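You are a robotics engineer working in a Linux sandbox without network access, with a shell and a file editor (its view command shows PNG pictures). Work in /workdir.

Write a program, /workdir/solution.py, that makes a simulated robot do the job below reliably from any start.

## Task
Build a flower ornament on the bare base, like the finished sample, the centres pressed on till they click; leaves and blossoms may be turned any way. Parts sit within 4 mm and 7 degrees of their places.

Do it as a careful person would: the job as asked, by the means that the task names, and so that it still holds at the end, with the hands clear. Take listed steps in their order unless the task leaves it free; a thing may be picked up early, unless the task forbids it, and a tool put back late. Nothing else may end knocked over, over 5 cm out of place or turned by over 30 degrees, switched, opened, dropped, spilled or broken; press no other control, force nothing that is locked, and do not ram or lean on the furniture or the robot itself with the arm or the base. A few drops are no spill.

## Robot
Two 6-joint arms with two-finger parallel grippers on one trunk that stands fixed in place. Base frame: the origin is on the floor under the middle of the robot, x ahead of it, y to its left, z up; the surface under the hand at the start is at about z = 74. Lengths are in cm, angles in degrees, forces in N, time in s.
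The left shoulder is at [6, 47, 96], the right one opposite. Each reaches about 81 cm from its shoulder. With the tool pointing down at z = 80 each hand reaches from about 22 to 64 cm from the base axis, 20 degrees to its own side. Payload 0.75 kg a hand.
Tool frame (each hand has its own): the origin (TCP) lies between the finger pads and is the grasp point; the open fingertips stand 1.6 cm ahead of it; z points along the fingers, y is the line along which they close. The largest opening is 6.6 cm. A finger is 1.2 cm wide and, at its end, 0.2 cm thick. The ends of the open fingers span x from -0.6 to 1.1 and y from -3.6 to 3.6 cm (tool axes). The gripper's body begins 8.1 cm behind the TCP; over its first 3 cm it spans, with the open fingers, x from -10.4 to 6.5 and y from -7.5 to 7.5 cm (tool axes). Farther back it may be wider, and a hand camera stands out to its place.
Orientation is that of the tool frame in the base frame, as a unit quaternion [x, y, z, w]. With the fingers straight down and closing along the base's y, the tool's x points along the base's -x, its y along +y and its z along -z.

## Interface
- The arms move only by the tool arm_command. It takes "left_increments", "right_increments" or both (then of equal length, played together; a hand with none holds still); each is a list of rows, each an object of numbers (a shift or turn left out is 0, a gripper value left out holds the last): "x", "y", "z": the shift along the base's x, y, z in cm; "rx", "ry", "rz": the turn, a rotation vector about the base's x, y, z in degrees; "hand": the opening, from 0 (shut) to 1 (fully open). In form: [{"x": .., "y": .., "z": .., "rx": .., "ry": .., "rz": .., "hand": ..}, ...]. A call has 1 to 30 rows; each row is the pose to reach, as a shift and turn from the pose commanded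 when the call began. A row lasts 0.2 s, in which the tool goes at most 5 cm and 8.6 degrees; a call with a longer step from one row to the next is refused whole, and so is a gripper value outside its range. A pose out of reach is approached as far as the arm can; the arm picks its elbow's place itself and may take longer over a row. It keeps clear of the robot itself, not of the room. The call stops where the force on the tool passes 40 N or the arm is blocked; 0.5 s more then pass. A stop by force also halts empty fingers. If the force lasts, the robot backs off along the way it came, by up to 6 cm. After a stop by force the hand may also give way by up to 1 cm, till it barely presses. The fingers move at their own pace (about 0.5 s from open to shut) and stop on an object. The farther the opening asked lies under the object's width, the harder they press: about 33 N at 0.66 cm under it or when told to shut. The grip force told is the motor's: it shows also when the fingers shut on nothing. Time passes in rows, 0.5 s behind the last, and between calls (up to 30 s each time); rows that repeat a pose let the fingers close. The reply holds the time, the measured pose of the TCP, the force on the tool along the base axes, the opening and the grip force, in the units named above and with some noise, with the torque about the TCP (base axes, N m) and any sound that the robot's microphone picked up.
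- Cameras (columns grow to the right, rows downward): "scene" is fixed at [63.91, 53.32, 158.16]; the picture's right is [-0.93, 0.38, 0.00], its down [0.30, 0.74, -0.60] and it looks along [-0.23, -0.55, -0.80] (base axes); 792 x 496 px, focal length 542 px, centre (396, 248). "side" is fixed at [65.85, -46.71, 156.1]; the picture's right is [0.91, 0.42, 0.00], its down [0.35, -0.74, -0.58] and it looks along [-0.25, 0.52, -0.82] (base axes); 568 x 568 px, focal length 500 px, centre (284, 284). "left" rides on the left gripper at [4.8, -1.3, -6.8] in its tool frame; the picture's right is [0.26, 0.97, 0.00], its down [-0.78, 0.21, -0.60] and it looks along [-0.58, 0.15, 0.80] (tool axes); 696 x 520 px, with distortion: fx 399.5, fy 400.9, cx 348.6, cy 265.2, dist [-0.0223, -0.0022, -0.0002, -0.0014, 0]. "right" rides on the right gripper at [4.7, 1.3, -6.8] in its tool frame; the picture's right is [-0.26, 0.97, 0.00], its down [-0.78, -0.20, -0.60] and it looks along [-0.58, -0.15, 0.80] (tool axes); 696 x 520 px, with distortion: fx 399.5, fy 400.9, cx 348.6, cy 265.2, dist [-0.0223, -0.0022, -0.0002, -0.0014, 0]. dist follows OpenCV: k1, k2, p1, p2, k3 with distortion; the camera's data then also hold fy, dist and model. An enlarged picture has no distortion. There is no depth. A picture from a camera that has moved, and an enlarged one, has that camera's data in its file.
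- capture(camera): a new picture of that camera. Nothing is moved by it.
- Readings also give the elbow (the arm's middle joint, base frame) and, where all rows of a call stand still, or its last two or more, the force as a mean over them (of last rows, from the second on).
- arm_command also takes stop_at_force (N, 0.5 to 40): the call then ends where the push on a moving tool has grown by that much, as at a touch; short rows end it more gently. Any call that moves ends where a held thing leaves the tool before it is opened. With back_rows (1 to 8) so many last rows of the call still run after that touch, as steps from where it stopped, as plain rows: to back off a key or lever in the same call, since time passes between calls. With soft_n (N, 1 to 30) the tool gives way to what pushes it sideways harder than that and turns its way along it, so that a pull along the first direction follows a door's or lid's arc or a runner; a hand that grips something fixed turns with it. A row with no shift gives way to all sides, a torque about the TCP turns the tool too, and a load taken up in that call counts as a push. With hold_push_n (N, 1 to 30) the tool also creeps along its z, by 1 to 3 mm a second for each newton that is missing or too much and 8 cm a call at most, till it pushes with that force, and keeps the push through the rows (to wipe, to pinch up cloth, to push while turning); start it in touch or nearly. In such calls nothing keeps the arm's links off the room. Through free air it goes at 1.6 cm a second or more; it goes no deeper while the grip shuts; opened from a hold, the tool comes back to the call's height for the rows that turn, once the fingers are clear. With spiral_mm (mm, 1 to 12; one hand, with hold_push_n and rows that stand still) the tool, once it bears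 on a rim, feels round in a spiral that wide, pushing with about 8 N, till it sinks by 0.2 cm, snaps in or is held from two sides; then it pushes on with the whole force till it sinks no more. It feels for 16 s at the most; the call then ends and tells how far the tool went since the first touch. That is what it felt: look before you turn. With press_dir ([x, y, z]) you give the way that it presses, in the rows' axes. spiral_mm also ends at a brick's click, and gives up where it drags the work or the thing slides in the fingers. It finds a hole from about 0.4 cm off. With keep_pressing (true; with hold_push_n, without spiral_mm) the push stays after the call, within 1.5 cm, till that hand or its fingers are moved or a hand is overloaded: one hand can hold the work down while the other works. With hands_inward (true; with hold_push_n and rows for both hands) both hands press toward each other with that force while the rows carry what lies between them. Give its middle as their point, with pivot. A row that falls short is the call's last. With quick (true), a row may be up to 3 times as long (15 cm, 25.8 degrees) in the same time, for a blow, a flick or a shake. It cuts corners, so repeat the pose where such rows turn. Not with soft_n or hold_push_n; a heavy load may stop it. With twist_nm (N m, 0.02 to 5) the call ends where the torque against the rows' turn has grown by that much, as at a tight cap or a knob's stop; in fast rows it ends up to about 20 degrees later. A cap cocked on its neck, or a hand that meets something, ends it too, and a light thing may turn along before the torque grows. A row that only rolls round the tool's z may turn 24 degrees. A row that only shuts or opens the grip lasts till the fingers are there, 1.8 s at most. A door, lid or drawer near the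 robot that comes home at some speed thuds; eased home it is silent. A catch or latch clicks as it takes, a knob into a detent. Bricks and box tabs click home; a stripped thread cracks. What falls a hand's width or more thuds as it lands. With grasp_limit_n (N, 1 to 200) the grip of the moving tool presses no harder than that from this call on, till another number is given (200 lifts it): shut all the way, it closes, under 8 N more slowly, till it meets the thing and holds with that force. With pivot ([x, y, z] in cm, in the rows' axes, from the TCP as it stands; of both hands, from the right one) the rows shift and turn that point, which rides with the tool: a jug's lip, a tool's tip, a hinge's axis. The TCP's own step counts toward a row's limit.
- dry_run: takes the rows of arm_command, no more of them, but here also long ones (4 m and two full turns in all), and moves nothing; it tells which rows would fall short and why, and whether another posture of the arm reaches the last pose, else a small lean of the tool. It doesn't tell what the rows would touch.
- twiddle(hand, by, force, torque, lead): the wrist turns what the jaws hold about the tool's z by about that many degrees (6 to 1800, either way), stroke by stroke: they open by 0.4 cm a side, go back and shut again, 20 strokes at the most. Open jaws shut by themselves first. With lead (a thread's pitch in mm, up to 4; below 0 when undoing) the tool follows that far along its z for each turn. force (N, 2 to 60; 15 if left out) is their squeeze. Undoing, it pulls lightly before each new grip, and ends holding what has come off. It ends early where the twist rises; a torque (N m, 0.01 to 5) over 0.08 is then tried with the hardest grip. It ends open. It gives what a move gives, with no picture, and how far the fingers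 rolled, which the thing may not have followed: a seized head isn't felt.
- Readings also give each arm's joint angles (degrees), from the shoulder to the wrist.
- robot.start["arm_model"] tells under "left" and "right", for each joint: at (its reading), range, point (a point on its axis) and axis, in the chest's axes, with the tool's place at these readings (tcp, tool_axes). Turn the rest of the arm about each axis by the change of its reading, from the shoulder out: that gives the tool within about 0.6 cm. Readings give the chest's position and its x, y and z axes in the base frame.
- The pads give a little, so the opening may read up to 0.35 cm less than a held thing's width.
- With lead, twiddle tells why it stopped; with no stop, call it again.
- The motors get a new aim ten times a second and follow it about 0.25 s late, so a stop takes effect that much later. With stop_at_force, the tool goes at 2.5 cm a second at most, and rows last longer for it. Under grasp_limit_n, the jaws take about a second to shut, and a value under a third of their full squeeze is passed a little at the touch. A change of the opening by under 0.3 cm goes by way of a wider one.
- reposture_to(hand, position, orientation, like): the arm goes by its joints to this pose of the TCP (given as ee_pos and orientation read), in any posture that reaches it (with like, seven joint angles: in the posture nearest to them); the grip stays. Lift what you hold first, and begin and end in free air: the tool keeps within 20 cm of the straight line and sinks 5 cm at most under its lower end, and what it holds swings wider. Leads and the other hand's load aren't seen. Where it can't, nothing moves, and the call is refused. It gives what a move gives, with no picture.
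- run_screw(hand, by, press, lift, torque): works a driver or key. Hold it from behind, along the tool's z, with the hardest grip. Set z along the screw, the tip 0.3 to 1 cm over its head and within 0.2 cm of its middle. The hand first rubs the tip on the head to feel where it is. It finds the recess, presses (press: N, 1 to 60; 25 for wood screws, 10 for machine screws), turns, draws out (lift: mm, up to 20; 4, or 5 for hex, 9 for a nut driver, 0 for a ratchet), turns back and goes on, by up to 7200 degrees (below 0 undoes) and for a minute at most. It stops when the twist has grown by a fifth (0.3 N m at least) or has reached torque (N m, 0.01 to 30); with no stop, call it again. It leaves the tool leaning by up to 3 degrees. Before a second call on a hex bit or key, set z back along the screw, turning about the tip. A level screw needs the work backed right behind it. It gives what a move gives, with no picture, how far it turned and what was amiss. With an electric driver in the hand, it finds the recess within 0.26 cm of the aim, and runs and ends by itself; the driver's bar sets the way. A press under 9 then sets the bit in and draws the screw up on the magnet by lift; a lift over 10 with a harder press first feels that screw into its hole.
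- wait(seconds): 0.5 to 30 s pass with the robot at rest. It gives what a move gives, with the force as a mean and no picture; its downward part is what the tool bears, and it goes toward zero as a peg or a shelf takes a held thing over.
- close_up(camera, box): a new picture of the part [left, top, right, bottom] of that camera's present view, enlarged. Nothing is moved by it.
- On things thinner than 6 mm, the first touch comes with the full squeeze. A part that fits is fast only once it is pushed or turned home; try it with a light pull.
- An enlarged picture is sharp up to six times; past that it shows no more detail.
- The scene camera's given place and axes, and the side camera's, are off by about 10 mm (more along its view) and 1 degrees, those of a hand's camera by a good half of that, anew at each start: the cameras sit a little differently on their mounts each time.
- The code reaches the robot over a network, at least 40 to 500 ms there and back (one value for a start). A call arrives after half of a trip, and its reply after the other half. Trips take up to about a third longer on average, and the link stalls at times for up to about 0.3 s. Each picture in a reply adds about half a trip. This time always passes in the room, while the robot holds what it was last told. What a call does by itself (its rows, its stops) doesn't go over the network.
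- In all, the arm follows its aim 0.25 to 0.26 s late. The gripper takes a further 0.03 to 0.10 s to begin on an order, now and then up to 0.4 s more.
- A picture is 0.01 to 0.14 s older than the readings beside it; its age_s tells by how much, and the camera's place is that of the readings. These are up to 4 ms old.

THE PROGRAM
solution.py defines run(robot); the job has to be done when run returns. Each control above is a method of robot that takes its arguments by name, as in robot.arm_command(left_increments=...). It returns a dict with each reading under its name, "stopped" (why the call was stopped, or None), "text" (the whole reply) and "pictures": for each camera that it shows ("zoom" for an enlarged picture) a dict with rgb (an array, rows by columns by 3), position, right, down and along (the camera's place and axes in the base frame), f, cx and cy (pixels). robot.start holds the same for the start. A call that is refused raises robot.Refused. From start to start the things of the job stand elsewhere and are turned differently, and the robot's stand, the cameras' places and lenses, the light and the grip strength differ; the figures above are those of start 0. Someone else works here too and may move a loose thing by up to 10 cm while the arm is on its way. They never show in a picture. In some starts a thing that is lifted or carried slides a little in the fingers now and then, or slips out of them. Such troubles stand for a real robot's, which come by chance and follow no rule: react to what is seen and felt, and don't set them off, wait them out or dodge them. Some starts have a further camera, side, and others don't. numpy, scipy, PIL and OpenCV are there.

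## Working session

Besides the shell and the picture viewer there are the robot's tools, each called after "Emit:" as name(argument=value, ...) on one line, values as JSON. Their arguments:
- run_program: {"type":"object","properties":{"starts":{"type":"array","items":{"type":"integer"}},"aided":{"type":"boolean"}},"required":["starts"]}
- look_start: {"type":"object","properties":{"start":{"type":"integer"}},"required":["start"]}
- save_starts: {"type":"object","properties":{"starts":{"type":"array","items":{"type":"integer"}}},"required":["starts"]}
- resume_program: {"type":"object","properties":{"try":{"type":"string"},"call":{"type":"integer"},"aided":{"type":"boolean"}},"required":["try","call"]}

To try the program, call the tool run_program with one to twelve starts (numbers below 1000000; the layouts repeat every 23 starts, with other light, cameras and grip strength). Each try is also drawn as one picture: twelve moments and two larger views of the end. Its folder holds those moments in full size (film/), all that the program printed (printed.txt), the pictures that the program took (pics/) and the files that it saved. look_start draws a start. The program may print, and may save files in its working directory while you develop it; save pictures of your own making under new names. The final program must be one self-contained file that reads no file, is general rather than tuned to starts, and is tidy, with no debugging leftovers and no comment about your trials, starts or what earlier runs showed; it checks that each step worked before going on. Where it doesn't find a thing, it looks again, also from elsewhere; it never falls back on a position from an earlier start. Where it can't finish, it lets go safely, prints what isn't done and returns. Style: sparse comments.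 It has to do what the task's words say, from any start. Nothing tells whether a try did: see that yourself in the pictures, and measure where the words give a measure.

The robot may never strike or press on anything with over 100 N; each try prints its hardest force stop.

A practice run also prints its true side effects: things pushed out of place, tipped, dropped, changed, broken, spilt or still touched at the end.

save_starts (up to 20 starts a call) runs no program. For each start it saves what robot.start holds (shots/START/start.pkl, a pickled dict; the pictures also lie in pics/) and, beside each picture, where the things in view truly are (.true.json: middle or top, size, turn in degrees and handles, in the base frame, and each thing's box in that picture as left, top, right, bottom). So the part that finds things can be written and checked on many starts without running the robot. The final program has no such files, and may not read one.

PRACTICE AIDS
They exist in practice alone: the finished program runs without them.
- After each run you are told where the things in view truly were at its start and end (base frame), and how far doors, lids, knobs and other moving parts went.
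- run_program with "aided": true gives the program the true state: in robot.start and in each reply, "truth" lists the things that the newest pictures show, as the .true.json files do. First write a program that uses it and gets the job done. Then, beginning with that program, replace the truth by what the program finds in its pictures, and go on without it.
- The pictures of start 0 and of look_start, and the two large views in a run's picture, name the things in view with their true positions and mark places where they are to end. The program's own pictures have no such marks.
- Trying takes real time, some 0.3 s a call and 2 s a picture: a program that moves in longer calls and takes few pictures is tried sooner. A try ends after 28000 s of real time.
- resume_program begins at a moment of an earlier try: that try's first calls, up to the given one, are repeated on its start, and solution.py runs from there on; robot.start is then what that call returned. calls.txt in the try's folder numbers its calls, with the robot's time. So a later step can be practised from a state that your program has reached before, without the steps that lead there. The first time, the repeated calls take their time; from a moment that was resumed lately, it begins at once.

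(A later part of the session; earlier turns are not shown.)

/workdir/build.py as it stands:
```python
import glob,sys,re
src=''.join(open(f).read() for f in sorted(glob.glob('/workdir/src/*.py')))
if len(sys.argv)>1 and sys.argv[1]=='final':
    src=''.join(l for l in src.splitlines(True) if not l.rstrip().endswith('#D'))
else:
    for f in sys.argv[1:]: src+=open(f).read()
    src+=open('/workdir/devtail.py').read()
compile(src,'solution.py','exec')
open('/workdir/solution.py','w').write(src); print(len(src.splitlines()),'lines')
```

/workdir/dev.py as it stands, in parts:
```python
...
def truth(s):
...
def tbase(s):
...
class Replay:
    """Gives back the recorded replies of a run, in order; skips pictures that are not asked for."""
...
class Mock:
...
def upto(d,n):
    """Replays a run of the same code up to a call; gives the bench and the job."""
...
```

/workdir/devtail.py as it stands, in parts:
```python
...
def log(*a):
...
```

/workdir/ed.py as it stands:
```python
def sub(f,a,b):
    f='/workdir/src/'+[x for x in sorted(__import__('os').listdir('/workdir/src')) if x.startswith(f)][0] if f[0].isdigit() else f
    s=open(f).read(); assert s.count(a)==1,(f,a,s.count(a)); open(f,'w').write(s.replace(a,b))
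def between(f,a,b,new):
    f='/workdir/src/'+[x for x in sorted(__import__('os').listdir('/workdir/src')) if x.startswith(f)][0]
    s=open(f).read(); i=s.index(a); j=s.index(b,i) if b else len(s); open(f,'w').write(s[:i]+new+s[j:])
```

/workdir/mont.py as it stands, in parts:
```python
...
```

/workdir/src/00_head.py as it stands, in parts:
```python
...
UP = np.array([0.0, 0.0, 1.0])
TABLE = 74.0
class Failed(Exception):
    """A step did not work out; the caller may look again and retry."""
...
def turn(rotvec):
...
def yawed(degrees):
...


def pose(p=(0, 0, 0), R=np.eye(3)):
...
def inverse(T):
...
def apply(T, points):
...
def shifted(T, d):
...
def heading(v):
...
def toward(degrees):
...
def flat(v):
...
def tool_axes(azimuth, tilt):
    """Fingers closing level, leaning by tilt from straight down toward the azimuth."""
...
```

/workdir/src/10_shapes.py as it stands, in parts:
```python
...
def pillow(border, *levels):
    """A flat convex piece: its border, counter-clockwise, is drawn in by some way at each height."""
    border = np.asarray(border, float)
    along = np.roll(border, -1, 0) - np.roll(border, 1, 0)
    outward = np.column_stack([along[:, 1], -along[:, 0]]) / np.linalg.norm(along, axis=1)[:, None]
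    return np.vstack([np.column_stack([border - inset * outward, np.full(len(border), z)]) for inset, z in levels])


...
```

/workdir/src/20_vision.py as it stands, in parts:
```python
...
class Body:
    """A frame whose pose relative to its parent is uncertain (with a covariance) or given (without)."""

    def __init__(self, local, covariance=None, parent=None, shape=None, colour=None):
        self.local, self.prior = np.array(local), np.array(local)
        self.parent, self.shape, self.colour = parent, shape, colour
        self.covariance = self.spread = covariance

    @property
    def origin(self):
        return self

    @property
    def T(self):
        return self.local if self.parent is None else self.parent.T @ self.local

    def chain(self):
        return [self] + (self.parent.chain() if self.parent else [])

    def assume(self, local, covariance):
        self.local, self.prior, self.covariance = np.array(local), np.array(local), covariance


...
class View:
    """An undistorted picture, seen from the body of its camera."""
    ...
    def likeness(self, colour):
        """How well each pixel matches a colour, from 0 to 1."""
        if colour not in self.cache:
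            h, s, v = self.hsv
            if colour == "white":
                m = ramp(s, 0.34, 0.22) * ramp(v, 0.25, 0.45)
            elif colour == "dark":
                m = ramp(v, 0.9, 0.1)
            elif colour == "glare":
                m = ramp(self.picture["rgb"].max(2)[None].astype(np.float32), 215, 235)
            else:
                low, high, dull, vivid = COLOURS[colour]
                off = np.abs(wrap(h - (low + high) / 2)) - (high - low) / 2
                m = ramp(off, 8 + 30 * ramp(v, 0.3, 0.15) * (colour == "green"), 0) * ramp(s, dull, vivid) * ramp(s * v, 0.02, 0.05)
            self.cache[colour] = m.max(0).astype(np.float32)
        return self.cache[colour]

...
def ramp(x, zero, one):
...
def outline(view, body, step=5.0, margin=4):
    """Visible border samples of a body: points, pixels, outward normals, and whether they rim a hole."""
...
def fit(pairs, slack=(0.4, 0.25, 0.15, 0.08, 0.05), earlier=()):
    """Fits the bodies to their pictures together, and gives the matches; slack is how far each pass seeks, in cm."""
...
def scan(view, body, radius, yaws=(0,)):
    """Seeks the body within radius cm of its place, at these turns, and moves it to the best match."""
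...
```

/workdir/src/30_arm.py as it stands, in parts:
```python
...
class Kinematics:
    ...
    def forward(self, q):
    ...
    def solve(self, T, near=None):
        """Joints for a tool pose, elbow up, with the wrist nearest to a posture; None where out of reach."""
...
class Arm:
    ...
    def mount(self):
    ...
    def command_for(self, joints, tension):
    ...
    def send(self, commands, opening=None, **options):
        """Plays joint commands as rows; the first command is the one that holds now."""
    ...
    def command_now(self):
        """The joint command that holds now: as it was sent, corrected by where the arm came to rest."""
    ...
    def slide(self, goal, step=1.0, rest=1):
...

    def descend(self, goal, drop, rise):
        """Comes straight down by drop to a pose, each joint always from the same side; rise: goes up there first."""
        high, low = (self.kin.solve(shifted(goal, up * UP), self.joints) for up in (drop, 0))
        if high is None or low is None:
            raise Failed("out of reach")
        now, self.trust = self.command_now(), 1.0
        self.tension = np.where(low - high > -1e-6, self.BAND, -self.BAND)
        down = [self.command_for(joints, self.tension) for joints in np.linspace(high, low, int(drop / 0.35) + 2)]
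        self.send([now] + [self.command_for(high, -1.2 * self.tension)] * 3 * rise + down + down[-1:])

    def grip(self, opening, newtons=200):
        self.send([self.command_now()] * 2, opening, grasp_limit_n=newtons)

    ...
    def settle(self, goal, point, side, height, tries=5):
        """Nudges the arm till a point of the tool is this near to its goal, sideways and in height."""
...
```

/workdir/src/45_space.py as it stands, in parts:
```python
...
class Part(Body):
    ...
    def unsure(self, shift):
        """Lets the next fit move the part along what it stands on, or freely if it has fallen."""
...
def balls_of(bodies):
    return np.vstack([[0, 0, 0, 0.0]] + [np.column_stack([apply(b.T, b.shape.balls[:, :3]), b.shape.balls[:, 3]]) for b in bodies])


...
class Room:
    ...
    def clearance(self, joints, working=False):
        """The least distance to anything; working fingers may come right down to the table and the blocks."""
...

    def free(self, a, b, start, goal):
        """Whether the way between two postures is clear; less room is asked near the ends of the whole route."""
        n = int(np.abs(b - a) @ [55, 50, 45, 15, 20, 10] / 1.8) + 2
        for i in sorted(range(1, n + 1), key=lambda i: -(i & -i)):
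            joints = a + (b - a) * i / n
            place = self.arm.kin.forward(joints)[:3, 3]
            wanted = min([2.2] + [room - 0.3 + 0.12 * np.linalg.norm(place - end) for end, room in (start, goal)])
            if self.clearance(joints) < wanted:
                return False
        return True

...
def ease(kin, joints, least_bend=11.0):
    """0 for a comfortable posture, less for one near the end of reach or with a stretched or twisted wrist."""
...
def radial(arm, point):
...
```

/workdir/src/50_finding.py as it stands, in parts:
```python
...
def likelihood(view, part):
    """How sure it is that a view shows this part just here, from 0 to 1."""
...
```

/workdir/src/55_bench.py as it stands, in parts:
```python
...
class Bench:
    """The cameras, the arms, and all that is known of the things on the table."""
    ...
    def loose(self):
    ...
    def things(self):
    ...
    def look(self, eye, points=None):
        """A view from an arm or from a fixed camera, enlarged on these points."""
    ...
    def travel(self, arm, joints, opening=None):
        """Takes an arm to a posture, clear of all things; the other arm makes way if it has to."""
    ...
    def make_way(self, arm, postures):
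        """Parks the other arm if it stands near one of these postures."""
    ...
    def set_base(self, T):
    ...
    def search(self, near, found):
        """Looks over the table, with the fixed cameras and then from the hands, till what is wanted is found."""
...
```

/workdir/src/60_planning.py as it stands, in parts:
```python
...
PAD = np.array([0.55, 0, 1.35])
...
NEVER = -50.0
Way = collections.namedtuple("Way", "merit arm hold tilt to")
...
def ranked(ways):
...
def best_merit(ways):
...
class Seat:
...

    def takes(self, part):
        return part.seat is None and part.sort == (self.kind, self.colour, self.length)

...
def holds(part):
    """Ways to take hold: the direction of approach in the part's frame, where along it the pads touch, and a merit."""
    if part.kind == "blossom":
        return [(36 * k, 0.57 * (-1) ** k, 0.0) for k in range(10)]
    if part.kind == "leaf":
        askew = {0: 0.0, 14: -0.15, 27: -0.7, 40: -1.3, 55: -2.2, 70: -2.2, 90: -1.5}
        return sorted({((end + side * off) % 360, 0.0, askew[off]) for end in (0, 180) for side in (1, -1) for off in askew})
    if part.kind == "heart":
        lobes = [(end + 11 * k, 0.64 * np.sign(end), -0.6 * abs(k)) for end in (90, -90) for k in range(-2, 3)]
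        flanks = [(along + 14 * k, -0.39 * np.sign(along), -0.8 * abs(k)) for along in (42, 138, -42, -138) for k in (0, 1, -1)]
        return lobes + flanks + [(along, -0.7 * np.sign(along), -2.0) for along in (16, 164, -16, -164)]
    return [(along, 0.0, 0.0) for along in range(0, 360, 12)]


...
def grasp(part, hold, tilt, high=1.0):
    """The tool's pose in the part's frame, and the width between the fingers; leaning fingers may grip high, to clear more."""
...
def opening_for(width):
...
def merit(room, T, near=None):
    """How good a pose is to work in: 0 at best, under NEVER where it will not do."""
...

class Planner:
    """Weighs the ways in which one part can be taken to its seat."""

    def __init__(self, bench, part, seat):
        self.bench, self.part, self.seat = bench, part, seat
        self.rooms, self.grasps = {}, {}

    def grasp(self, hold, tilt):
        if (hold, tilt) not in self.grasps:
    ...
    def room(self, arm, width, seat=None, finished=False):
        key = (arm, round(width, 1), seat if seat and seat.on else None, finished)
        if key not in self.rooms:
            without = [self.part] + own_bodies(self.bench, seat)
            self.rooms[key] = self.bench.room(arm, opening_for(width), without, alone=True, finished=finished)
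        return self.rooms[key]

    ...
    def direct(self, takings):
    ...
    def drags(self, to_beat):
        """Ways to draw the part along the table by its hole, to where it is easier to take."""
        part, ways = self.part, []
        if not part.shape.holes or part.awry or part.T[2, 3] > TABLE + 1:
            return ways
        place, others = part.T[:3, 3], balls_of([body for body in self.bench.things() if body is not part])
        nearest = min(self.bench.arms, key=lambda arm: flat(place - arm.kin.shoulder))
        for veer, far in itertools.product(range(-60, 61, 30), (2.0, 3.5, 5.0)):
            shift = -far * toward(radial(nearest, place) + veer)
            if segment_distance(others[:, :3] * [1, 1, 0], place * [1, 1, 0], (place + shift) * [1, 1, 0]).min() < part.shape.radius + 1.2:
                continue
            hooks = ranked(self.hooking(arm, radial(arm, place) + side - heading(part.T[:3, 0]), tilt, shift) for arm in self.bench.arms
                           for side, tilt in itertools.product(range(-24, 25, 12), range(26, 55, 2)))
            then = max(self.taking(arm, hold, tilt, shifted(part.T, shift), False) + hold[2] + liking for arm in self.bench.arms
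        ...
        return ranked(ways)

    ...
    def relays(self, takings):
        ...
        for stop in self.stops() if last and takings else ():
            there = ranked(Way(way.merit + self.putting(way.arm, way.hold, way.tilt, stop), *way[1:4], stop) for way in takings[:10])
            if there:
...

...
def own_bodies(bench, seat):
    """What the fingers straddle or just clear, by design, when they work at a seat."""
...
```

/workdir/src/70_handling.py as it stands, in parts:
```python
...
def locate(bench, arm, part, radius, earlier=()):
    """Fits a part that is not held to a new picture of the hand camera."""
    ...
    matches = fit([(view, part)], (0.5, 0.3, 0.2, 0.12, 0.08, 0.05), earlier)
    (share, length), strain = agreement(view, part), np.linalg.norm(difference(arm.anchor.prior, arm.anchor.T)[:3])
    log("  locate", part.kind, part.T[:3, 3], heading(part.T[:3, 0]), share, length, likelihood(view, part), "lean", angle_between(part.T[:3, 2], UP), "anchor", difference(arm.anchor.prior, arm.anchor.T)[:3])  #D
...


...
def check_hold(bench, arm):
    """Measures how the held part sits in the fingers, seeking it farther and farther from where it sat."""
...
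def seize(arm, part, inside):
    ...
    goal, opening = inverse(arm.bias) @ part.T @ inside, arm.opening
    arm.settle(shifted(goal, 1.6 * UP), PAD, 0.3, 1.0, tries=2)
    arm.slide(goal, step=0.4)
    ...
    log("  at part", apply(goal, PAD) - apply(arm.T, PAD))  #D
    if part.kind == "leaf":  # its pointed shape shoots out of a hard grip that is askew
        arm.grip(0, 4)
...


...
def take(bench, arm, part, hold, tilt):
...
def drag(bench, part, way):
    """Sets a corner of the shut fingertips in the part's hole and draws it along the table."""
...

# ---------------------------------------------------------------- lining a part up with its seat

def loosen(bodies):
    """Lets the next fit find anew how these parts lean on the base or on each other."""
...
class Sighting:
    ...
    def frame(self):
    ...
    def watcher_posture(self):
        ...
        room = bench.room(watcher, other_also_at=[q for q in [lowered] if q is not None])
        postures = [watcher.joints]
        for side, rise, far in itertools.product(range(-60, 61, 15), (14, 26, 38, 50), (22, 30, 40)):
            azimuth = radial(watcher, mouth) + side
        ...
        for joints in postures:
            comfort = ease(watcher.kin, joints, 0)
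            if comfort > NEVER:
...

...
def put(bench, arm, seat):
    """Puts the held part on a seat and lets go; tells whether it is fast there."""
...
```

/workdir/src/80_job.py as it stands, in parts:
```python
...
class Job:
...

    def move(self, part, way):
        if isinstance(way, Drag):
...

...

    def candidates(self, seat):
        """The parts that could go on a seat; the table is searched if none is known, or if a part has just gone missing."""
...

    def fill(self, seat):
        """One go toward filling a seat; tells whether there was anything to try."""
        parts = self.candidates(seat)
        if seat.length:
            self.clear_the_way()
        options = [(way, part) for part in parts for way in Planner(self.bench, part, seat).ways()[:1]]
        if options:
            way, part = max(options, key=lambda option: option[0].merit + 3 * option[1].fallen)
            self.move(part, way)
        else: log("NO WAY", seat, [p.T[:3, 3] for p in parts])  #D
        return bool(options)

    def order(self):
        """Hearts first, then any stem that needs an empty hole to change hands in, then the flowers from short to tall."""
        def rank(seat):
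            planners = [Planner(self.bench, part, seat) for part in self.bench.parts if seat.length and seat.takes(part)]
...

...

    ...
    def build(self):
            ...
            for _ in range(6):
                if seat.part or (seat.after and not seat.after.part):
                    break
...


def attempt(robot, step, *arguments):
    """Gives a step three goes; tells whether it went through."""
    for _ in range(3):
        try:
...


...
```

```bash
cd /workdir && cat t70.py; echo ----; cat e62.py; echo ----; cat t72.py; echo ---; cat t74.py; ls runs | tail -20; nproc; free -g; df -h /workdir | tail -1
```

```text
from dev import *
import dev
b,j=upto('033_start126',361)
R=b.robot; del R.reply
arm=b.arms[0]; part=[p for p in b.loose() if p.kind=='centre' and abs(p.T[0,3]-45)<2][0]
R.i=361
view=b.look(arm)
print(part.T[:3,3]); a=draw(view,[part],4)
print(scan(view,part,2.5)); c=draw(view,[part],4)
fit([(view, part)], (0.5, 0.3, 0.2, 0.12, 0.08, 0.05)); d=draw(view,[part],4)
print(agreement(view,part),likelihood(view,part),part.T[:3,3],b.gain['left'])
u,v=view.project(part.middle)[0].astype(int)
top = apply(part.T, np.vstack([ring(0.2, 1.3, n=4), ring(0.7, 1.1, n=8)]))
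uv=view.project(top)[0].round().astype(int); print(view.picture['rgb'][uv[:,1],uv[:,0]].tolist())
cr=lambda im:im[4*(v-70):4*(v+70),4*(u-70):4*(u+70)]
up=lambda m:cv2.resize(m,None,fx=4,fy=4)
mont([cr(up(view.picture['rgb'][...,::-1])),cr(a),cr(c),cr(d)]+[cr(up(u8(np.dstack([view.likeness(k)]*3)))) for k in('yellow','glare')],'o.png',3,500)
----


_forget, _misses = forget, []
def forget(bench, part, why, fell=True):
    _misses.extend([1] * (not fell))
    if len(_misses) > 3: raise KeyError("enough misses")
    return _forget(bench, part, why, fell)
----
import glob,re,collections,numpy as np
st=collections.defaultdict(lambda:[0,0,[]])
for f in sorted(glob.glob('runs/0[23]*/log.txt')):
    if f[5:8]<'024': continue
    T=open(f).read().split('MOVE ')[1:]
    for t in T:
        h=t.splitlines()[0]
        m=re.match(r'the (\w+) (leaf|centre|heart|blossom) \[(.*?)\] (\S+) (\w+) \((.*)\) (-?\d+) to',h)
        if not m: continue
        kind=m[2]; tilt=int(m[7]); al=int(m[6].split(',')[0]); ask=abs((al+90)%180-90) if kind=='leaf' else 0
        pre=t.split('  hold ')[0]
        bad='at part' in pre and 'FAILED' in pre
        key=(kind,ask,'<33' if tilt<33 else '<40' if tilt<40 else '40+')
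        if 'at part' in pre:
            st[key][0]+=1; st[key][1]+=bad
            if bad: st[key][2].append(f[5:-8].replace('start','')+':'+re.findall(r'\[(\d+) \d+\] FAILED',pre)[0])
for k in sorted(st): print(k,*st[k])
---
import glob,re,numpy as np
for f in sorted(glob.glob('runs/0[23]*/log.txt')):
    if f[5:8]<'026': continue
    for t in open(f).read().split('MOVE ')[1:]:
        if t.startswith('drag') and 'dragged' in t:
            v=lambda s:np.array([float(x) for x in s.split()])
            L=re.findall(r'locate \w+ \[(.*?)\] (\S+)',t); sh=v(re.findall(r'\[(.*?)\]',t.splitlines()[0])[-1])
            print(f[5:-8].replace('start',''),t.split()[3],t.splitlines()[0].split('[')[-2].split()[-1],'want %.1f got %.1f'%(np.linalg.norm(sh),(v(L[-1][0])-v(L[1][0]))@sh/np.linalg.norm(sh)),'turn %.0f'%(float(L[-1][1])-float(L[1][1])),end=' | ')
031_start96
031_start97
031_start98
031_start99
032_start104
032_start105
032_start106
032_start107
032_start108
032_start109
032_start110
032_start111
032_start112
032_start113
032_start114
032_start126
033_start111
033_start113
033_start126
033_start99
2
               total        used        free      shared  buff/cache   available
Mem:               3           0           2           0           1           3
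Swap:              0           0           0
/dev/vda        252G  4.7G   77G   6% /
```

```bash
cd /workdir && cat > t75.py <<'E'
from dev import *
import dev
# every centre locate of run 033_start126, with both glare rules
out=[]
_loc=locate
def spy(bench,arm,part,radius,earlier=()):
    if radius and part.kind=='centre':
        R=bench.robot; i=R.i; keep=(part.local,part.prior,arm.anchor,arm.frame)
        view=bench.look(arm); R.i=i
        view.camera=Body(view.camera.T); p=copy.copy(part); view.blockers=[b for b in view.blockers if b is not part]
        scan(view,p,radius); fit([(view,p)],(0.5,0.3,0.2,0.12,0.08,0.05))
        old=likelihood(view,p)
        top=cv2.blur(view.picture['rgb'].max(2).astype(np.float32),(3,3))
        view.cache['glare']=ramp(top/max(190,top.max()),0.85,0.93).astype(np.float32)
        print(i,p.T[:3,3].round(1),'max',top.max(),'old %.2f new %.2f'%(old,likelihood(view,p)),flush=True)
    return _loc(bench,arm,part,radius,earlier)
dev.locate=spy
try: b,j=upto('033_start126',2000)
except Exception as e: print(repr(e))
E
time python3 t75.py
```

```text
210 [ 63. -39.  74.] max 255.0 old 0.00 new 0.00
Trying again: the yellow centre is not where it was taken to be.
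228 [27.5 21.6 74. ] max 255.0 old 1.00 new 1.00
Trying again: the yellow centre is not in the fingers.
244 [27.6 21.7 73.9] max 255.0 old 1.00 new 1.00
Trying again: the green leaf is not where it was taken to be.
361 [45.4 23.2 74. ] max 210.0 old 0.00 new 0.82
Trying again: the yellow centre is not where it was taken to be.
422 [63.7 19.9 73.9] max 195.44444 old 1.00 new 1.00
527 [ 63.2 -39.2  74. ] max 255.0 old 0.13 new 0.13
Trying again: the yellow centre is not where it was taken to be.
IndexError('list index out of range')
real	1m46.298s
user	1m45.215s
sys	0m1.159s
```

```bash
cd /workdir && cat > t76.py <<'E'
from dev import *
for d in ('033_start126','033_start111','033_start113','033_start99'):
    R=Replay('runs/'+d); M=collections.defaultdict(list)
    for i,f in R.files.items():
        im=cv2.imread(f); M[R.L[i][1]['camera']].append(cv2.blur(im.max(2).astype(np.float32),(5,5)).max())
    for k,v in M.items(): print(d,k,len(v),np.percentile(v,[0,10,25,50,75,90,100]).round(),'start',cv2.blur(R.start['pictures'][k]['rgb'].max(2).astype(np.float32),(5,5)).max())
E
python3 t76.py
```

```text
033_start126 scene 52 [176. 226. 236. 247. 255. 255. 255.] start 255.0
033_start126 side 48 [208. 210. 242. 255. 255. 255. 255.] start 255.0
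033_start126 left 61 [125. 174. 193. 201. 206. 213. 225.] start 208.84
033_start126 right 84 [204. 251. 255. 255. 255. 255. 255.] start 255.0
033_start111 scene 31 [224. 227. 230. 235. 249. 255. 255.] start 255.0
033_start111 side 38 [164. 217. 219. 225. 227. 236. 247.] start 247.96
033_start111 left 43 [169. 205. 238. 252. 255. 255. 255.] start 255.0
033_start111 right 140 [211. 238. 250. 255. 255. 255. 255.] start 255.0
033_start113 scene 24 [252. 253. 255. 255. 255. 255. 255.] start 250.84
033_start113 side 41 [238. 238. 240. 242. 243. 243. 244.] start 250.6
033_start113 left 105 [226. 238. 244. 251. 255. 255. 255.] start 255.0
033_start113 right 97 [244. 255. 255. 255. 255. 255. 255.] start 255.0
033_start99 scene 29 [241. 241. 242. 249. 249. 249. 250.] start 254.04
033_start99 side 38 [255. 255. 255. 255. 255. 255. 255.] start 254.8
033_start99 left 59 [197. 220. 227. 234. 241. 248. 255.] start 227.84
033_start99 right 128 [208. 255. 255. 255. 255. 255. 255.] start 255.0
```

```bash
cd /workdir && cp -r src old/src_033 && cat > t77.py <<'E'
import glob,re,collections,sys,numpy as np
lo,hi=sys.argv[1:3]
st=collections.defaultdict(list); dips=collections.defaultdict(list)
v=lambda s:np.array([float(x) for x in s.split()])
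for f in sorted(glob.glob('runs/0*/log.txt')):
    if not lo<=f[5:8]<=hi: continue
    for t in open(f).read().split('MOVE ')[1:]:
        m=re.match(r'the (\S+) (?:cm )?(leaf|centre|heart|blossom|stem) \[(.*?)\] (\S+) (\w+) \((.*)\) (-?\d+) to',t.splitlines()[0])
        a=re.search(r'at part \[(.*?)\]',t)
        if m and a:
            st[('stem' if m[2]=='stem' else 'flat','<33' if int(m[7])<33 else '<40' if int(m[7])<40 else '40+')].append(v(a[1]))
for k in sorted(st):
    A=np.array(st[k]); print(k,len(A),'side',np.percentile(np.hypot(A[:,0],A[:,1]),[50,90,100]).round(2),'z',np.percentile(A[:,2],[0,5,50,95,100]).round(2))
E
python3 t77.py 026 033; python3 t72.py; python3 t74.py
```

```text
('flat', '40+') 56 side [0.09 0.14 0.25] z [-2.15 -0.5   0.01  0.09  0.13]
('flat', '<33') 399 side [0.11 0.21 0.34] z [-0.26 -0.13 -0.03  0.14  0.35]
('flat', '<40') 62 side [0.09 0.15 0.32] z [-0.44 -0.12 -0.    0.08  0.26]
('stem', '40+') 52 side [0.09 0.18 0.37] z [-0.33 -0.16 -0.08  0.11  0.23]
('stem', '<33') 17 side [0.05 0.14 0.2 ] z [-0.14 -0.11  0.02  0.12  0.14]
('stem', '<40') 55 side [0.09 0.16 0.2 ] z [-0.15 -0.14 -0.04  0.1   0.17]
('blossom', 0, '40+') 13 1 ['025_34:843']
('blossom', 0, '<33') 157 0 []
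('blossom', 0, '<40') 20 0 []
('centre', 0, '40+') 39 5 ['025_34:412', '029_80:227', '030_80:203', '033_126:240', '033_99:315']
('centre', 0, '<33') 155 0 []
('centre', 0, '<40') 22 0 []
('heart', 0, '40+') 4 0 []
('heart', 0, '<33') 82 0 []
('heart', 0, '<40') 19 1 ['025_43:57']
('leaf', 0, '40+') 14 0 []
('leaf', 0, '<33') 115 0 []
('leaf', 0, '<40') 8 0 []
('leaf', 14, '40+') 1 0 []
('leaf', 14, '<33') 29 0 []
('leaf', 14, '<40') 5 0 []
('leaf', 27, '40+') 4 1 ['028_51:121']
('leaf', 27, '<33') 5 0 []
('leaf', 27, '<40') 4 0 []
('leaf', 40, '40+') 2 1 ['028_46:141']
('leaf', 40, '<33') 1 0 []
('leaf', 40, '<40') 6 2 ['029_80:537', '033_113:136']
('leaf', 70, '<33') 2 1 ['028_53:125']
('leaf', 90, '<33') 7 1 ['030_89:111']
('leaf', 90, '<40') 4 0 []
028_46 leaf 46 want 3.5 got 3.0 turn -5 | 028_51 leaf 36 want 5.0 got 4.5 turn 3 | 028_53 leaf 38 want 5.0 got 4.7 turn 2 | 028_53 leaf 32 want 3.5 got 3.1 turn -3 | 028_63 heart 32 want 3.5 got 3.3 turn -5 | 029_80 leaf 46 want 5.0 got 4.9 turn 7 | 029_89 leaf 46 want 5.0 got 4.9 turn 8 | 029_90 heart 42 want 2.0 got 1.8 turn -2 | 030_89 leaf 46 want 5.0 got 4.6 turn 9 | 030_89 leaf 38 want 5.0 got 4.6 turn -1 | 033_113 heart 42 want 2.0 got 1.8 turn -1 | 033_113 leaf 44 want 2.0 got 1.9 turn -2 | 033_126 leaf 46 want 5.0 got 4.8 turn 1 | 033_99 leaf 54 want 5.0 got 4.6 turn -3 | 
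```

```bash
cd /workdir && cat > x10.py <<'E'
from ed import *
sub('20','''                m = ramp(self.picture["rgb"].max(2)[None].astype(np.float32), 215, 235)
''','''                light = self.picture["rgb"].max(2).astype(np.float32)
                m = ramp(light[None] / max(190, cv2.blur(light, (5, 5)).max()), 0.85, 0.93)
''')
between('30','    def descend(','    def grip(','''    def descend(self, goal, drop, rise, trim=0.0):
        """Comes straight down by drop to a pose, each joint always from the same side; gives by how much each misses.
        rise: goes up there first; trim: added to the joints' aims."""
        high, low = (self.kin.solve(shifted(goal, up * UP), self.joints) for up in (drop, 0))
        if high is None or low is None:
            raise Failed("out of reach")
        now, self.trust = self.command_now(), 1.0
        self.tension = np.where(low - high > -1e-6, self.BAND, -self.BAND)
        down = [self.command_for(joints + trim, self.tension) for joints in np.linspace(high, low, int(drop / 0.35) + 2)]
        self.send([now] + [self.command_for(high + trim, -1.2 * self.tension)] * 3 * rise + down + down[-1:])
        return low - self.joints

    def land(self, goal, point):
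        """Comes down on a pose again and again, aiming off by what it has missed; tells whether a point of the tool got there."""
        trim = 0.85 * self.descend(shifted(goal, 1.6 * UP), 0.7, True)
        for drop in (1.6, 0.8, 0.8, 0.8):
            trim = np.clip(trim, -0.025, 0.025)
            trim += 0.6 * self.descend(goal, drop, True, trim)
            miss = apply(goal, point) - apply(self.T, point)
            log("  land", miss, np.degrees(trim))  #D
            if flat(miss) < 0.17 and abs(miss[2]) < 0.11 or miss[2] < -0.9:
                break
        return np.linalg.norm(miss) < 0.5

''')
between('70','    arm.settle(shifted(goal, 1.6 * UP), PAD','    if part.kind == "leaf":  # its','''    if not arm.land(goal, PAD):
        arm.slide(shifted(goal, 3 * UP))
        raise Failed(f"the fingers did not get round {part}")
    log("  at part", apply(goal, PAD) - apply(arm.T, PAD))  #D
''')
sub('60','askew = {0: 0.0, 14: -0.15, 27: -0.7, 40: -1.3, 55: -2.2, 70: -2.2, 90: -1.5}','askew = {0: 0.0, 14: -0.15, 27: -0.9, 40: -2.5, 55: -3.5, 70: -3.5, 90: -2.0}')
sub('70','''    (share, length), strain = agreement''','''    sunk = max(0.0, TABLE - apply(part.T, part.shape.cloud)[:, 2].min())
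    part.local, arm.anchor.local = shifted(part.local, sunk * UP), shifted(arm.anchor.local, sunk * UP)
    (share, length), strain = agreement''')
E
python3 x10.py && cat > t78.py <<'E'
# benches built from the true layouts, for planning tests
from dev import *
import dev
def true_bench(s):
    b=Bench(Mock(s%23)); T=truth(s); b.set_base(tbase(s))
    return b,T
if __name__=='__main__':
    b,T=true_bench(21)
    for t in T: print(t['name'],t['centre'],t.get('yaw'),t.get('size'))
E
python3 t78.py; grep -l "Mock(" t*.py | tr '\n' ' '; cat t73.py | head -40
```

```text
bare clay base [51.3, -0.5, 76.2] -90.0 [28.0, 10.6, 4.4]
short stem [38.1, 18.6, 80.7] -89.0 [1.8, 1.8, 11.6]
clay leaf pair [63.4, 7.9, 74.5] 126.0 [5.8, 2.3, 1.0]
pink clay blossom [31.7, 5.4, 74.5] 148.0 [5.5, 5.6, 1.1]
tallest stem [48.9, 18.7, 82.7] -89.0 [1.8, 1.8, 15.6]
clay leaf pair [37.8, -19.6, 74.5] -1.0 [5.8, 2.3, 1.0]
blue clay blossom [36.0, 26.1, 74.5] -18.0 [5.5, 5.6, 1.1]
shortest stem [43.5, 18.6, 79.7] -89.0 [1.8, 1.8, 9.6]
clay leaf pair [27.5, -6.4, 74.5] 158.0 [5.8, 2.3, 1.0]
white clay blossom [57.7, -20.6, 74.5] 34.0 [5.5, 5.6, 1.1]
tall stem [54.3, 18.8, 81.7] -89.0 [1.8, 1.8, 13.6]
clay leaf pair [65.0, -11.2, 74.5] -72.0 [5.8, 2.3, 1.0]
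purple clay blossom [45.1, -26.9, 74.5] -157.0 [5.5, 5.6, 1.1]
red heart bead [63.1, -2.3, 74.6] 104.0 [4.4, 3.6, 1.2]
orange heart bead [36.8, -4.6, 74.6] 51.0 [4.4, 3.6, 1.2]
flower centre [23.3, 19.4, 74.7] -111.0 [1.9, 1.9, 1.4]
t1.py t3.py t5.py t68.py t78.py from dev import *
for d in ('033_start126','033_start113'):
    R=Replay('runs/'+d); out={}
    for i,f in R.files.items():
        im=cv2.imread(f); m=cv2.blur(im.max(2),(3,3)); top=int(m.max())
        out.setdefault(R.L[i][1]['camera'],[]).append('%d/%d'%(top,100*(m>0.93*top).mean()))
    for k,v in out.items(): print(d,k,' '.join(v[::max(1,len(v)//40)]))
```

```bash
cd /workdir && cat t68.py; grep -E "slab|\] part" runs/033_start113/log.txt; for d in runs/02[4-9]* runs/030* runs/033*; do s=${d##*start}; [ -f $d/log.txt ] && echo -n "$((s%23)):$(basename $d) "; done
```

```text
from dev import *
quiet()
b=Bench(Mock(0)); arm=b.arms[0]; k=arm.kin
print(k.upper,k.fore,k.hand,np.degrees(k.kink),np.degrees(k.limits).T,k.shoulder)
room=b.room(arm,0.0,alone=True)
for roll in (0,10,20,30,40,50,-10,-20,-30,-40,-60,90,130,-130,180):
    best=None
    for tilt in range(30,75,1):
        R=tool_axes(-23,tilt)@yawed(roll)
        tip=min([(x,y,1.66) for x in (0.92,-0.08) for y in (-.15,.15)],key=lambda p:R[2]@p)
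        for far in np.arange(82,70,-0.1):
            T=pose(k.shoulder*[1,1,0]+far*toward(-23)+(TABLE+0.65)*UP-R@tip,R); q=k.solve(T)
            if ease(k,q,5)>NEVER:
                if room.clearance(q,True)>-0.15 and (best is None or far>best[0]): best=(far,tilt,np.degrees(q).round(),room.clearance(q,True),ease(k,q))
                break
    print(roll,best)
[5 5] slab scene [80.97 -0.44 73.17] -69.06 0.74 81.37 0.67
[6 5] slab scene [52.47 -1.75 73.23] -90.94 0.69 79.68 0.00
[7 5] slab scene [67.26 10.64 71.5 ] 174.67 0.13 85.87 0.00
[8 5] slab side [51.42  0.37 72.52] -89.67 0.98 64.16 0.00
[9 5] slab side [78.45 -2.11 76.6 ] -69.58 0.51 60.63 0.14
[10 5] slab side [51.16 45.13 76.06] 177.27 0.20 84.86 0.01
[46 73] part the 15.6 cm stem [48.6  18.74] 0.00 0.96
[46 73] part the 11.6 cm stem [37.74 18.53] 0.00 0.96
[46 73] part the 13.6 cm stem [54.04 18.82] -0.00 0.96
[46 73] part the 9.6 cm stem [43.22 18.63] 0.00 0.82
[46 73] part the pink blossom [31.53  5.4 ] 4.37 0.85
[46 73] part the red heart [62.5  -2.21] 104.42 0.86
[46 73] part the green leaf [62.95  7.99] -53.26 0.89
[46 73] part the yellow centre [41.59 13.08] 0.00 1.00
[46 73] part the yellow centre [42.85 26.28] 0.00 1.00
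[46 73] part the yellow centre [62.16 25.37] -0.00 0.96
[46 73] part the purple blossom [ 44.85 -27.14] -13.46 0.82
[46 73] part the orange heart [36.27 -4.58] 50.93 0.87
[46 73] part the green leaf [ 37.36 -19.74] -2.23 0.87
[46 73] part the green leaf [27.13 -6.4 ] -21.99 0.92
[46 73] part the yellow centre [23.03 19.37] 0.00 1.00
[46 73] part the blue blossom [35.5  26.12] -17.80 0.96
[46 73] part the white blossom [ 57.13 -20.7 ] -38.15 0.97
[46 73] part the green leaf [ 64.58 -11.29] -71.73 0.86
20:024_start20 19:025_start19 0:025_start23 2:025_start25 4:025_start27 7:025_start30 9:025_start32 11:025_start34 12:025_start35 17:025_start40 20:025_start43 21:025_start44 22:025_start45 4:026_start27 3:026_start3 22:026_start45 11:027_start11 14:027_start14 16:027_start16 21:027_start21 0:027_start23 4:027_start27 9:027_start32 11:027_start34 0:028_start46 1:028_start47 3:028_start49 5:028_start51 6:028_start52 7:028_start53 8:028_start54 10:028_start56 13:028_start59 17:028_start63 18:028_start64 22:028_start68 1:029_start70 2:029_start71 4:029_start73 9:029_start78 11:029_start80 12:029_start81 14:029_start83 15:029_start84 16:029_start85 19:029_start88 20:029_start89 21:029_start90 2:030_start71 11:030_start80 20:030_start89 19:033_start111 21:033_start113 11:033_start126 7:033_start99 
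```

```bash
cd /workdir && cat > t79.py <<'E'
import glob,re,numpy as np
v=lambda s:np.array([float(x) for x in s.split()])
for f in sorted(glob.glob('runs/0[23]*/log.txt')):
    T=open(f).read().split('MOVE ')[1:]
    out=[]
    for k,t in enumerate(T):
        if 'is not where it was' in t:
            h=t.splitlines()[0]; m=re.match(r'(?:drag )?the (.*?) \[(.*?)\]',h); out.append('%d/%d %s %s'%(k+1,len(T),m[1],v(m[2])[:2].round().tolist()))
    if out: print(f[5:-8],'; '.join(out))
E
python3 t79.py
```

```text
020_start1 8/50 yellow centre [22.0, 18.0]; 17/50 yellow centre [58.0, -29.0]; 18/50 yellow centre [58.0, -29.0]; 19/50 yellow centre [58.0, -29.0]; 20/50 yellow centre [58.0, -29.0]; 21/50 yellow centre [58.0, -29.0]; 31/50 yellow centre [58.0, -29.0]; 32/50 yellow centre [58.0, -29.0]; 33/50 yellow centre [58.0, -29.0]; 34/50 yellow centre [58.0, -29.0]; 35/50 yellow centre [58.0, -29.0]; 36/50 yellow centre [58.0, -24.0]; 37/50 yellow centre [58.0, -24.0]; 38/50 yellow centre [58.0, -24.0]; 39/50 yellow centre [58.0, -24.0]; 40/50 yellow centre [58.0, -24.0]; 41/50 yellow centre [58.0, -29.0]; 42/50 yellow centre [58.0, -29.0]; 43/50 yellow centre [58.0, -29.0]; 44/50 yellow centre [58.0, -29.0]; 45/50 yellow centre [58.0, -29.0]; 46/50 yellow centre [58.0, -24.0]; 47/50 yellow centre [58.0, -24.0]
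020_start3 9/21 green leaf [34.0, 22.0]
020_start4 7/22 green leaf [54.0, -25.0]
020_start8 19/22 green leaf [21.0, -14.0]
020_start9 6/13 green leaf [36.0, -1.0]; 13/13 13.6 cm stem [46.0, 14.0]
022_start11 4/34 green leaf [69.0, 12.0]; 13/34 13.6 cm stem [54.0, 15.0]; 14/34 13.6 cm stem [53.0, 14.0]; 15/34 13.6 cm stem [54.0, 14.0]; 16/34 13.6 cm stem [53.0, 14.0]; 17/34 13.6 cm stem [54.0, 14.0]; 18/34 13.6 cm stem [53.0, 14.0]; 23/34 13.6 cm stem [54.0, 14.0]; 24/34 13.6 cm stem [53.0, 14.0]; 25/34 13.6 cm stem [53.0, 14.0]; 26/34 13.6 cm stem [53.0, 14.0]; 27/34 13.6 cm stem [53.0, 14.0]; 28/34 13.6 cm stem [53.0, 14.0]; 29/34 13.6 cm stem [53.0, 14.0]; 30/34 13.6 cm stem [53.0, 14.0]; 31/34 13.6 cm stem [53.0, 14.0]; 32/34 13.6 cm stem [53.0, 14.0]; 33/34 13.6 cm stem [53.0, 14.0]; 34/34 13.6 cm stem [53.0, 14.0]
022_start12 18/18 15.6 cm stem [42.0, 26.0]
022_start13 1/23 red heart [43.0, -33.0]
022_start14 1/20 red heart [57.0, -1.0]
022_start15 17/20 green leaf [36.0, -19.0]
022_start17 6/21 green leaf [38.0, -20.0]
022_start22 18/23 purple blossom [50.0, -31.0]; 19/23 purple blossom [50.0, -31.0]
023_start20 18/25 green leaf [40.0, -8.0]
025_start25 13/21 green leaf [35.0, -16.0]
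025_start30 13/22 green leaf [46.0, 17.0]
025_start40 11/23 green leaf [33.0, 0.0]
025_start43 1/25 red heart [48.0, -28.0]
028_start46 3/24 green leaf [63.0, 11.0]
028_start54 20/21 yellow centre [46.0, 21.0]
029_start70 9/20 green leaf [40.0, 6.0]
029_start80 6/27 green leaf [35.0, -24.0]; 7/27 green leaf [46.0, 0.0]
029_start83 12/19 green leaf [26.0, -6.0]
029_start89 20/23 green leaf [38.0, 29.0]
030_start71 3/21 green leaf [58.0, -6.0]
030_start80 4/19 green leaf [69.0, 12.0]
030_start89 7/23 green leaf [61.0, 19.0]
033_start126 8/20 yellow centre [64.0, -39.0]; 12/20 green leaf [46.0, 0.0]; 15/20 yellow centre [45.0, 23.0]; 20/20 yellow centre [64.0, -39.0]
033_start99 3/25 green leaf [63.0, -6.0]
```

```bash
cd /workdir && cat > x11.py <<'E'
from ed import *
sub('45','''    def free(self, a, b, start, goal):''','''    def leeway(self, balls, shifts):
        """How near these balls come to the things when they are shifted so, seen from above."""
        apart = balls[:, None, :2] - self.balls[:, :2]
        return min((np.linalg.norm(apart + shift[:2], axis=2) - balls[:, 3:] - self.balls[:, 3]).min() for shift in shifts)

    def free(self, a, b, start, goal):''')
sub('45','''    return np.vstack([[0, 0, 0, 0.0]] + [np.column_stack(''','''    return np.vstack([np.column_stack(''')
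sub('60','''            without = [self.part] + own_bodies(self.bench, seat)''','''            without = [self.part] + [each.held for each in self.bench.arms] + own_bodies(self.bench, seat)''')
between('60','        place, others = part.T[:3, 3], balls_of','            hooks = ranked(','''        place = part.T[:3, 3]
        nearest = min(self.bench.arms, key=lambda arm: flat(place - arm.kin.shoulder))
        for veer, far in itertools.product(range(-60, 61, 30), (2.0, 3.5, 5.0, 7.0)):
            shift = -far * toward(radial(nearest, place) + veer)
            if self.room(nearest, 0.0).leeway(balls_of([part]), np.linspace(0.3 * shift, shift, 4)) < 0.6:
                continue
''')
sub('60','''class Planner:''','''def stroke(room, part, inside):
    """The best way to draw a part nearer with the foot of a held stem: its merit, the tool's pose behind the part, and the shift.
    inside is the tool's pose in the stem's frame."""
    place, best = part.middle * [1, 1, 0] + (TABLE + 0.35) * UP, (-99.0, None, None)
    cloud = apply(part.T, np.vstack(part.shape.pieces)) - place
    for veer in range(-60, 61, 15):
        back, side = yawed(radial(room.arm, place) + veer).T[:2]
        behind = np.max(cloud @ back - 2 * np.maximum(np.abs(cloud @ side) - 0.7, 0))
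        foot, shift = place + (behind + 1.6) * back, -4.5 * back
        crowding = (8 * ramp(room.leeway(np.array([[*foot, 0.6]]), np.linspace(0, shift, 6)), 1.0, 0)
                    + 4 * ramp(room.leeway(balls_of([part]), np.linspace(0.3 * shift, 0.8 * shift, 3)), 1.5, -1))
        worth, outward = 5 * (np.cos(np.radians(veer)) - 1) - 1.5 * behind - crowding, radial(room.arm, foot)
        for lean in range(0, 31, 5) if crowding < 8 else ():
            R = turn(-np.radians(lean) * toward(outward + 90)) @ yawed(outward + 90 - heading(inside[:3, 1]))
            tool = pose(foot, R) @ inside
            if worth + merit(room, tool) > max(NEVER, best[0]):
                value = min(merit(room, shifted(tool, share * shift + up * UP)) for share in (0, 0.5, 1) for up in (0, 3.5))
                best = max(best, (worth + value - (lean / 25) ** 2, tool, shift), key=lambda way: way[0])
    return best


class Planner:''')
sub('60','''            there = ranked(Way(way.merit + self.putting''','''            there = ranked(Way(way.merit + self.putting''')
sub('70','''

# ---------------------------------------------------------------- lining a part up''','''

def camera_postures(arm, place, sides, rises, distances):
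    """Postures that point the hand camera at a place, from so far round, so steeply down and so far off."""
    for side, rise, far in itertools.product(sides, rises, distances):
        azimuth = radial(arm, place) + side
        camera = place + far * (np.sin(np.radians(rise)) * UP - np.cos(np.radians(rise)) * toward(azimuth))
        R = tool_axes(azimuth - 0.3 * side, 66 - rise)
        yield arm.kin.solve(pose(camera - R @ arm.mount[:3, 3], R))


def viewpoint(bench, arm, part):
    """A posture from which a hand that holds a stem has a part in plain view."""
    room, found = bench.room(arm, alone=True), []
    for joints in camera_postures(arm, part.middle, range(-45, 46, 15), (30, 40, 50, 60), (20, 24, 28, 33, 38)):
        if ease(arm.kin, joints) > NEVER and room.clearance(joints) > 2:
            tool = arm.kin.forward(joints)
            blockers = [body for body in bench.things() if body is not arm.held] + [Body(tool @ arm.held.local, shape=arm.held.shape)]
            view = View(bench.lenses[arm.hand], Body(tool @ arm.mount), 1, blockers)
            found.append((np.log(len(outline(view, part, 1.0)[0]) + 1) + 0.1 * ease(arm.kin, joints), joints))
    if not found:
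        raise Failed(f"there is no free view of {part}")
    return max(found, key=lambda pair: pair[0])[1]


def rake(bench, arm, part):
    """Draws a part nearer with the foot of the held stem, stroke by stroke, till the fingers can get at it."""
    stem = arm.held
    for strokes in range(7):
        bench.travel(arm, viewpoint(bench, arm, part))
        check_hold(bench, arm)
        part.unsure(1.5)
        locate(bench, arm, part, 3.5)
        planner, inside = Planner(bench, part, None), inverse(stem.local)
        value, tool, shift = stroke(planner.room(arm, 0.0), part, inside)
        log("  stroke", value, shift, flat(part.middle - arm.kin.shoulder))  #D
        if strokes == 6 or value < NEVER or best_merit(planner.takings()) > -3.2 or planner.drags(NEVER):
            break
        goal = inverse(arm.bias) @ tool
        bench.make_way(arm, [arm.kin.solve(tool)])
        bench.travel(arm, arm.kin.solve(shifted(tool, 3.5 * UP)))
        if arm.land(goal, stem.local[:3, 3]):
            for share in (0.2, 0.45, 0.7, 1):
                arm.slide(shifted(goal, share * shift), step=0.4)
                log("  raked", apply(arm.bias @ arm.T, stem.local[:3, 3]), apply(tool, stem.local[:3, 3]) + share * shift, arm.force)  #D
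            part.local = shifted(part.local, 0.6 * shift)
        arm.slide(shifted(arm.T, 3.5 * UP), step=0.6)


# ---------------------------------------------------------------- lining a part up''')
between('70','        postures = [watcher.joints]\n','            comfort = ease(watcher.kin','''        for joints in [watcher.joints, *camera_postures(watcher, mouth, range(-60, 61, 15), (14, 26, 38, 50), (22, 30, 40))]:
''')
between('80','    def move(self, part, way):','    def candidates(','''    def move(self, part, way, raking=None):
        """Takes a part along a way; with a stem, another part may be raked in on the way."""
        if isinstance(way, Drag):
            log("MOVE drag", part, part.T[:3, 3], way.merit, way.arm.hand, *way[2:])  #D
            drag(self.bench, part, way)
            return
        log("MOVE", part, part.T[:3, 3], way.merit, way.arm.hand, way.hold, way.tilt, "to", way.to if way.to in self.seats else way.to.T[:3, 3], "raking" * bool(raking))  #D
        if part.seat:
            part.seat.part, part.seat.firm, part.seat = None, False, None
        take(self.bench, way.arm, part, way.hold, way.tilt)
        if raking:
            attempt(self.bench.robot, rake, self.bench, way.arm, raking, goes=1)
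        way.to.firm = put(self.bench, way.arm, way.to)
        part.handy = True
        if way.to in self.seats:
            part.seat, way.to.part = way.to, part

    def fetch(self, part):
        """Rakes in a part that no fingers can get at, with a bare stem; tells whether there was a way to try."""
        bench, options = self.bench, []
        for seat, stem in itertools.product(self.seats, bench.parts):
            if seat.length and stem.length == seat.length and stem is not part and not any(p.parent is stem for p in bench.parts):
                planner = Planner(bench, stem, seat)
                takings = planner.takings()
                for way in planner.direct(takings) or planner.relays(takings):
                    room = bench.room(way.arm, opening_for(0), [part, stem], alone=True)
                    value = stroke(room, part, planner.grasp(way.hold, way.tilt)[0])[0] + 0.5 * way.merit
                    options += [(value, stem, way)] * int(value > NEVER)
        if options:
            self.move(*max(options, key=lambda option: option[0])[1:], raking=part)
        return bool(options)

    def clear_the_way(self):
        """Brings nearer the parts that are out of reach, or that the flowers would shut off."""
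        for part in self.bench.loose():
            seat = next((seat for seat in self.seats if seat.part is None and seat.takes(part)), None)
            for _ in range(5 if seat and not part.length and not part.handy else 0):
                planner = Planner(self.bench, part, seat)
                part.handy = part.handy or (not part.awry and best_merit(planner.takings(finished=True)) > -2.5)
                if part.handy or part not in self.bench.parts:
                    break
                ways = planner.ways(to_seat=False)
                if ways:
                    self.move(part, ways[0])
                elif planner.takings() or not self.fetch(part):
                    break

''')
between('80','    def fill(self, seat):','    def order(','''    def fill(self, seat):
        """One go toward filling a seat; tells whether there was anything to try."""
        self.look_for(seat)
        if seat.kind in ("stem", "leaf"):
            self.clear_the_way()
        parts = [part for part in self.bench.parts if seat.takes(part) and seat.ready]
        options = [(way, part) for part in parts for way in Planner(self.bench, part, seat).ways()[:1]]
        if not options:
            log("NO WAY", seat, [p.T[:3, 3] for p in parts])  #D
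            return self.bench.last_seen is not None or any(self.fetch(part) for part in parts)
        way, part = max(options, key=lambda option: option[0].merit + 3 * option[1].fallen)
        self.move(part, way)
        return True

''')
between('80','    def candidates(','    def fill(','''    def look_for(self, seat):
        """Searches the table if no part for a seat is known, or if a part has just gone missing."""
        bench = self.bench
        if bench.last_seen is not None or not any(seat.takes(part) for part in bench.parts):
            near, bench.last_seen = bench.last_seen, None
            bench.search(bench.base.T[:3, 3] if near is None else near, bench.complete)

''')
sub('80','if seat.part or (seat.after and not seat.after.part):','if not seat.ready:')
sub('80','''def attempt(robot, step, *arguments):
    """Gives a step three goes; tells whether it went through."""
    for _ in range(3):''','''def attempt(robot, step, *arguments, goes=3):
    """Gives a step so many goes; tells whether it went through."""
    for _ in range(goes):''')
sub('60','''    def takes(self, part):''','''    @property
    def ready(self):
        return self.part is None and (self.after is None or self.after.part is not None)

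    def takes(self, part):''')
E
python3 x11.py && python3 build.py && grep -n "balls_of" src/*.py
```

```text
2739 lines
src/45_space.py:44:def balls_of(bodies):
src/45_space.py:69:        self.arm, self.balls, self.load = arm, np.vstack([balls_of(bodies), more_balls]), load
src/60_planning.py:138:                    + 4 * ramp(room.leeway(balls_of([part]), np.linspace(0.3 * shift, 0.8 * shift, 3)), 1.5, -1))
src/60_planning.py:212:            if self.room(nearest, 0.0).leeway(balls_of([part]), np.linspace(0.3 * shift, shift, 4)) < 0.6:
src/60_planning.py:258:    balls = balls_of([body for body in bench.things() if body is not part])
```

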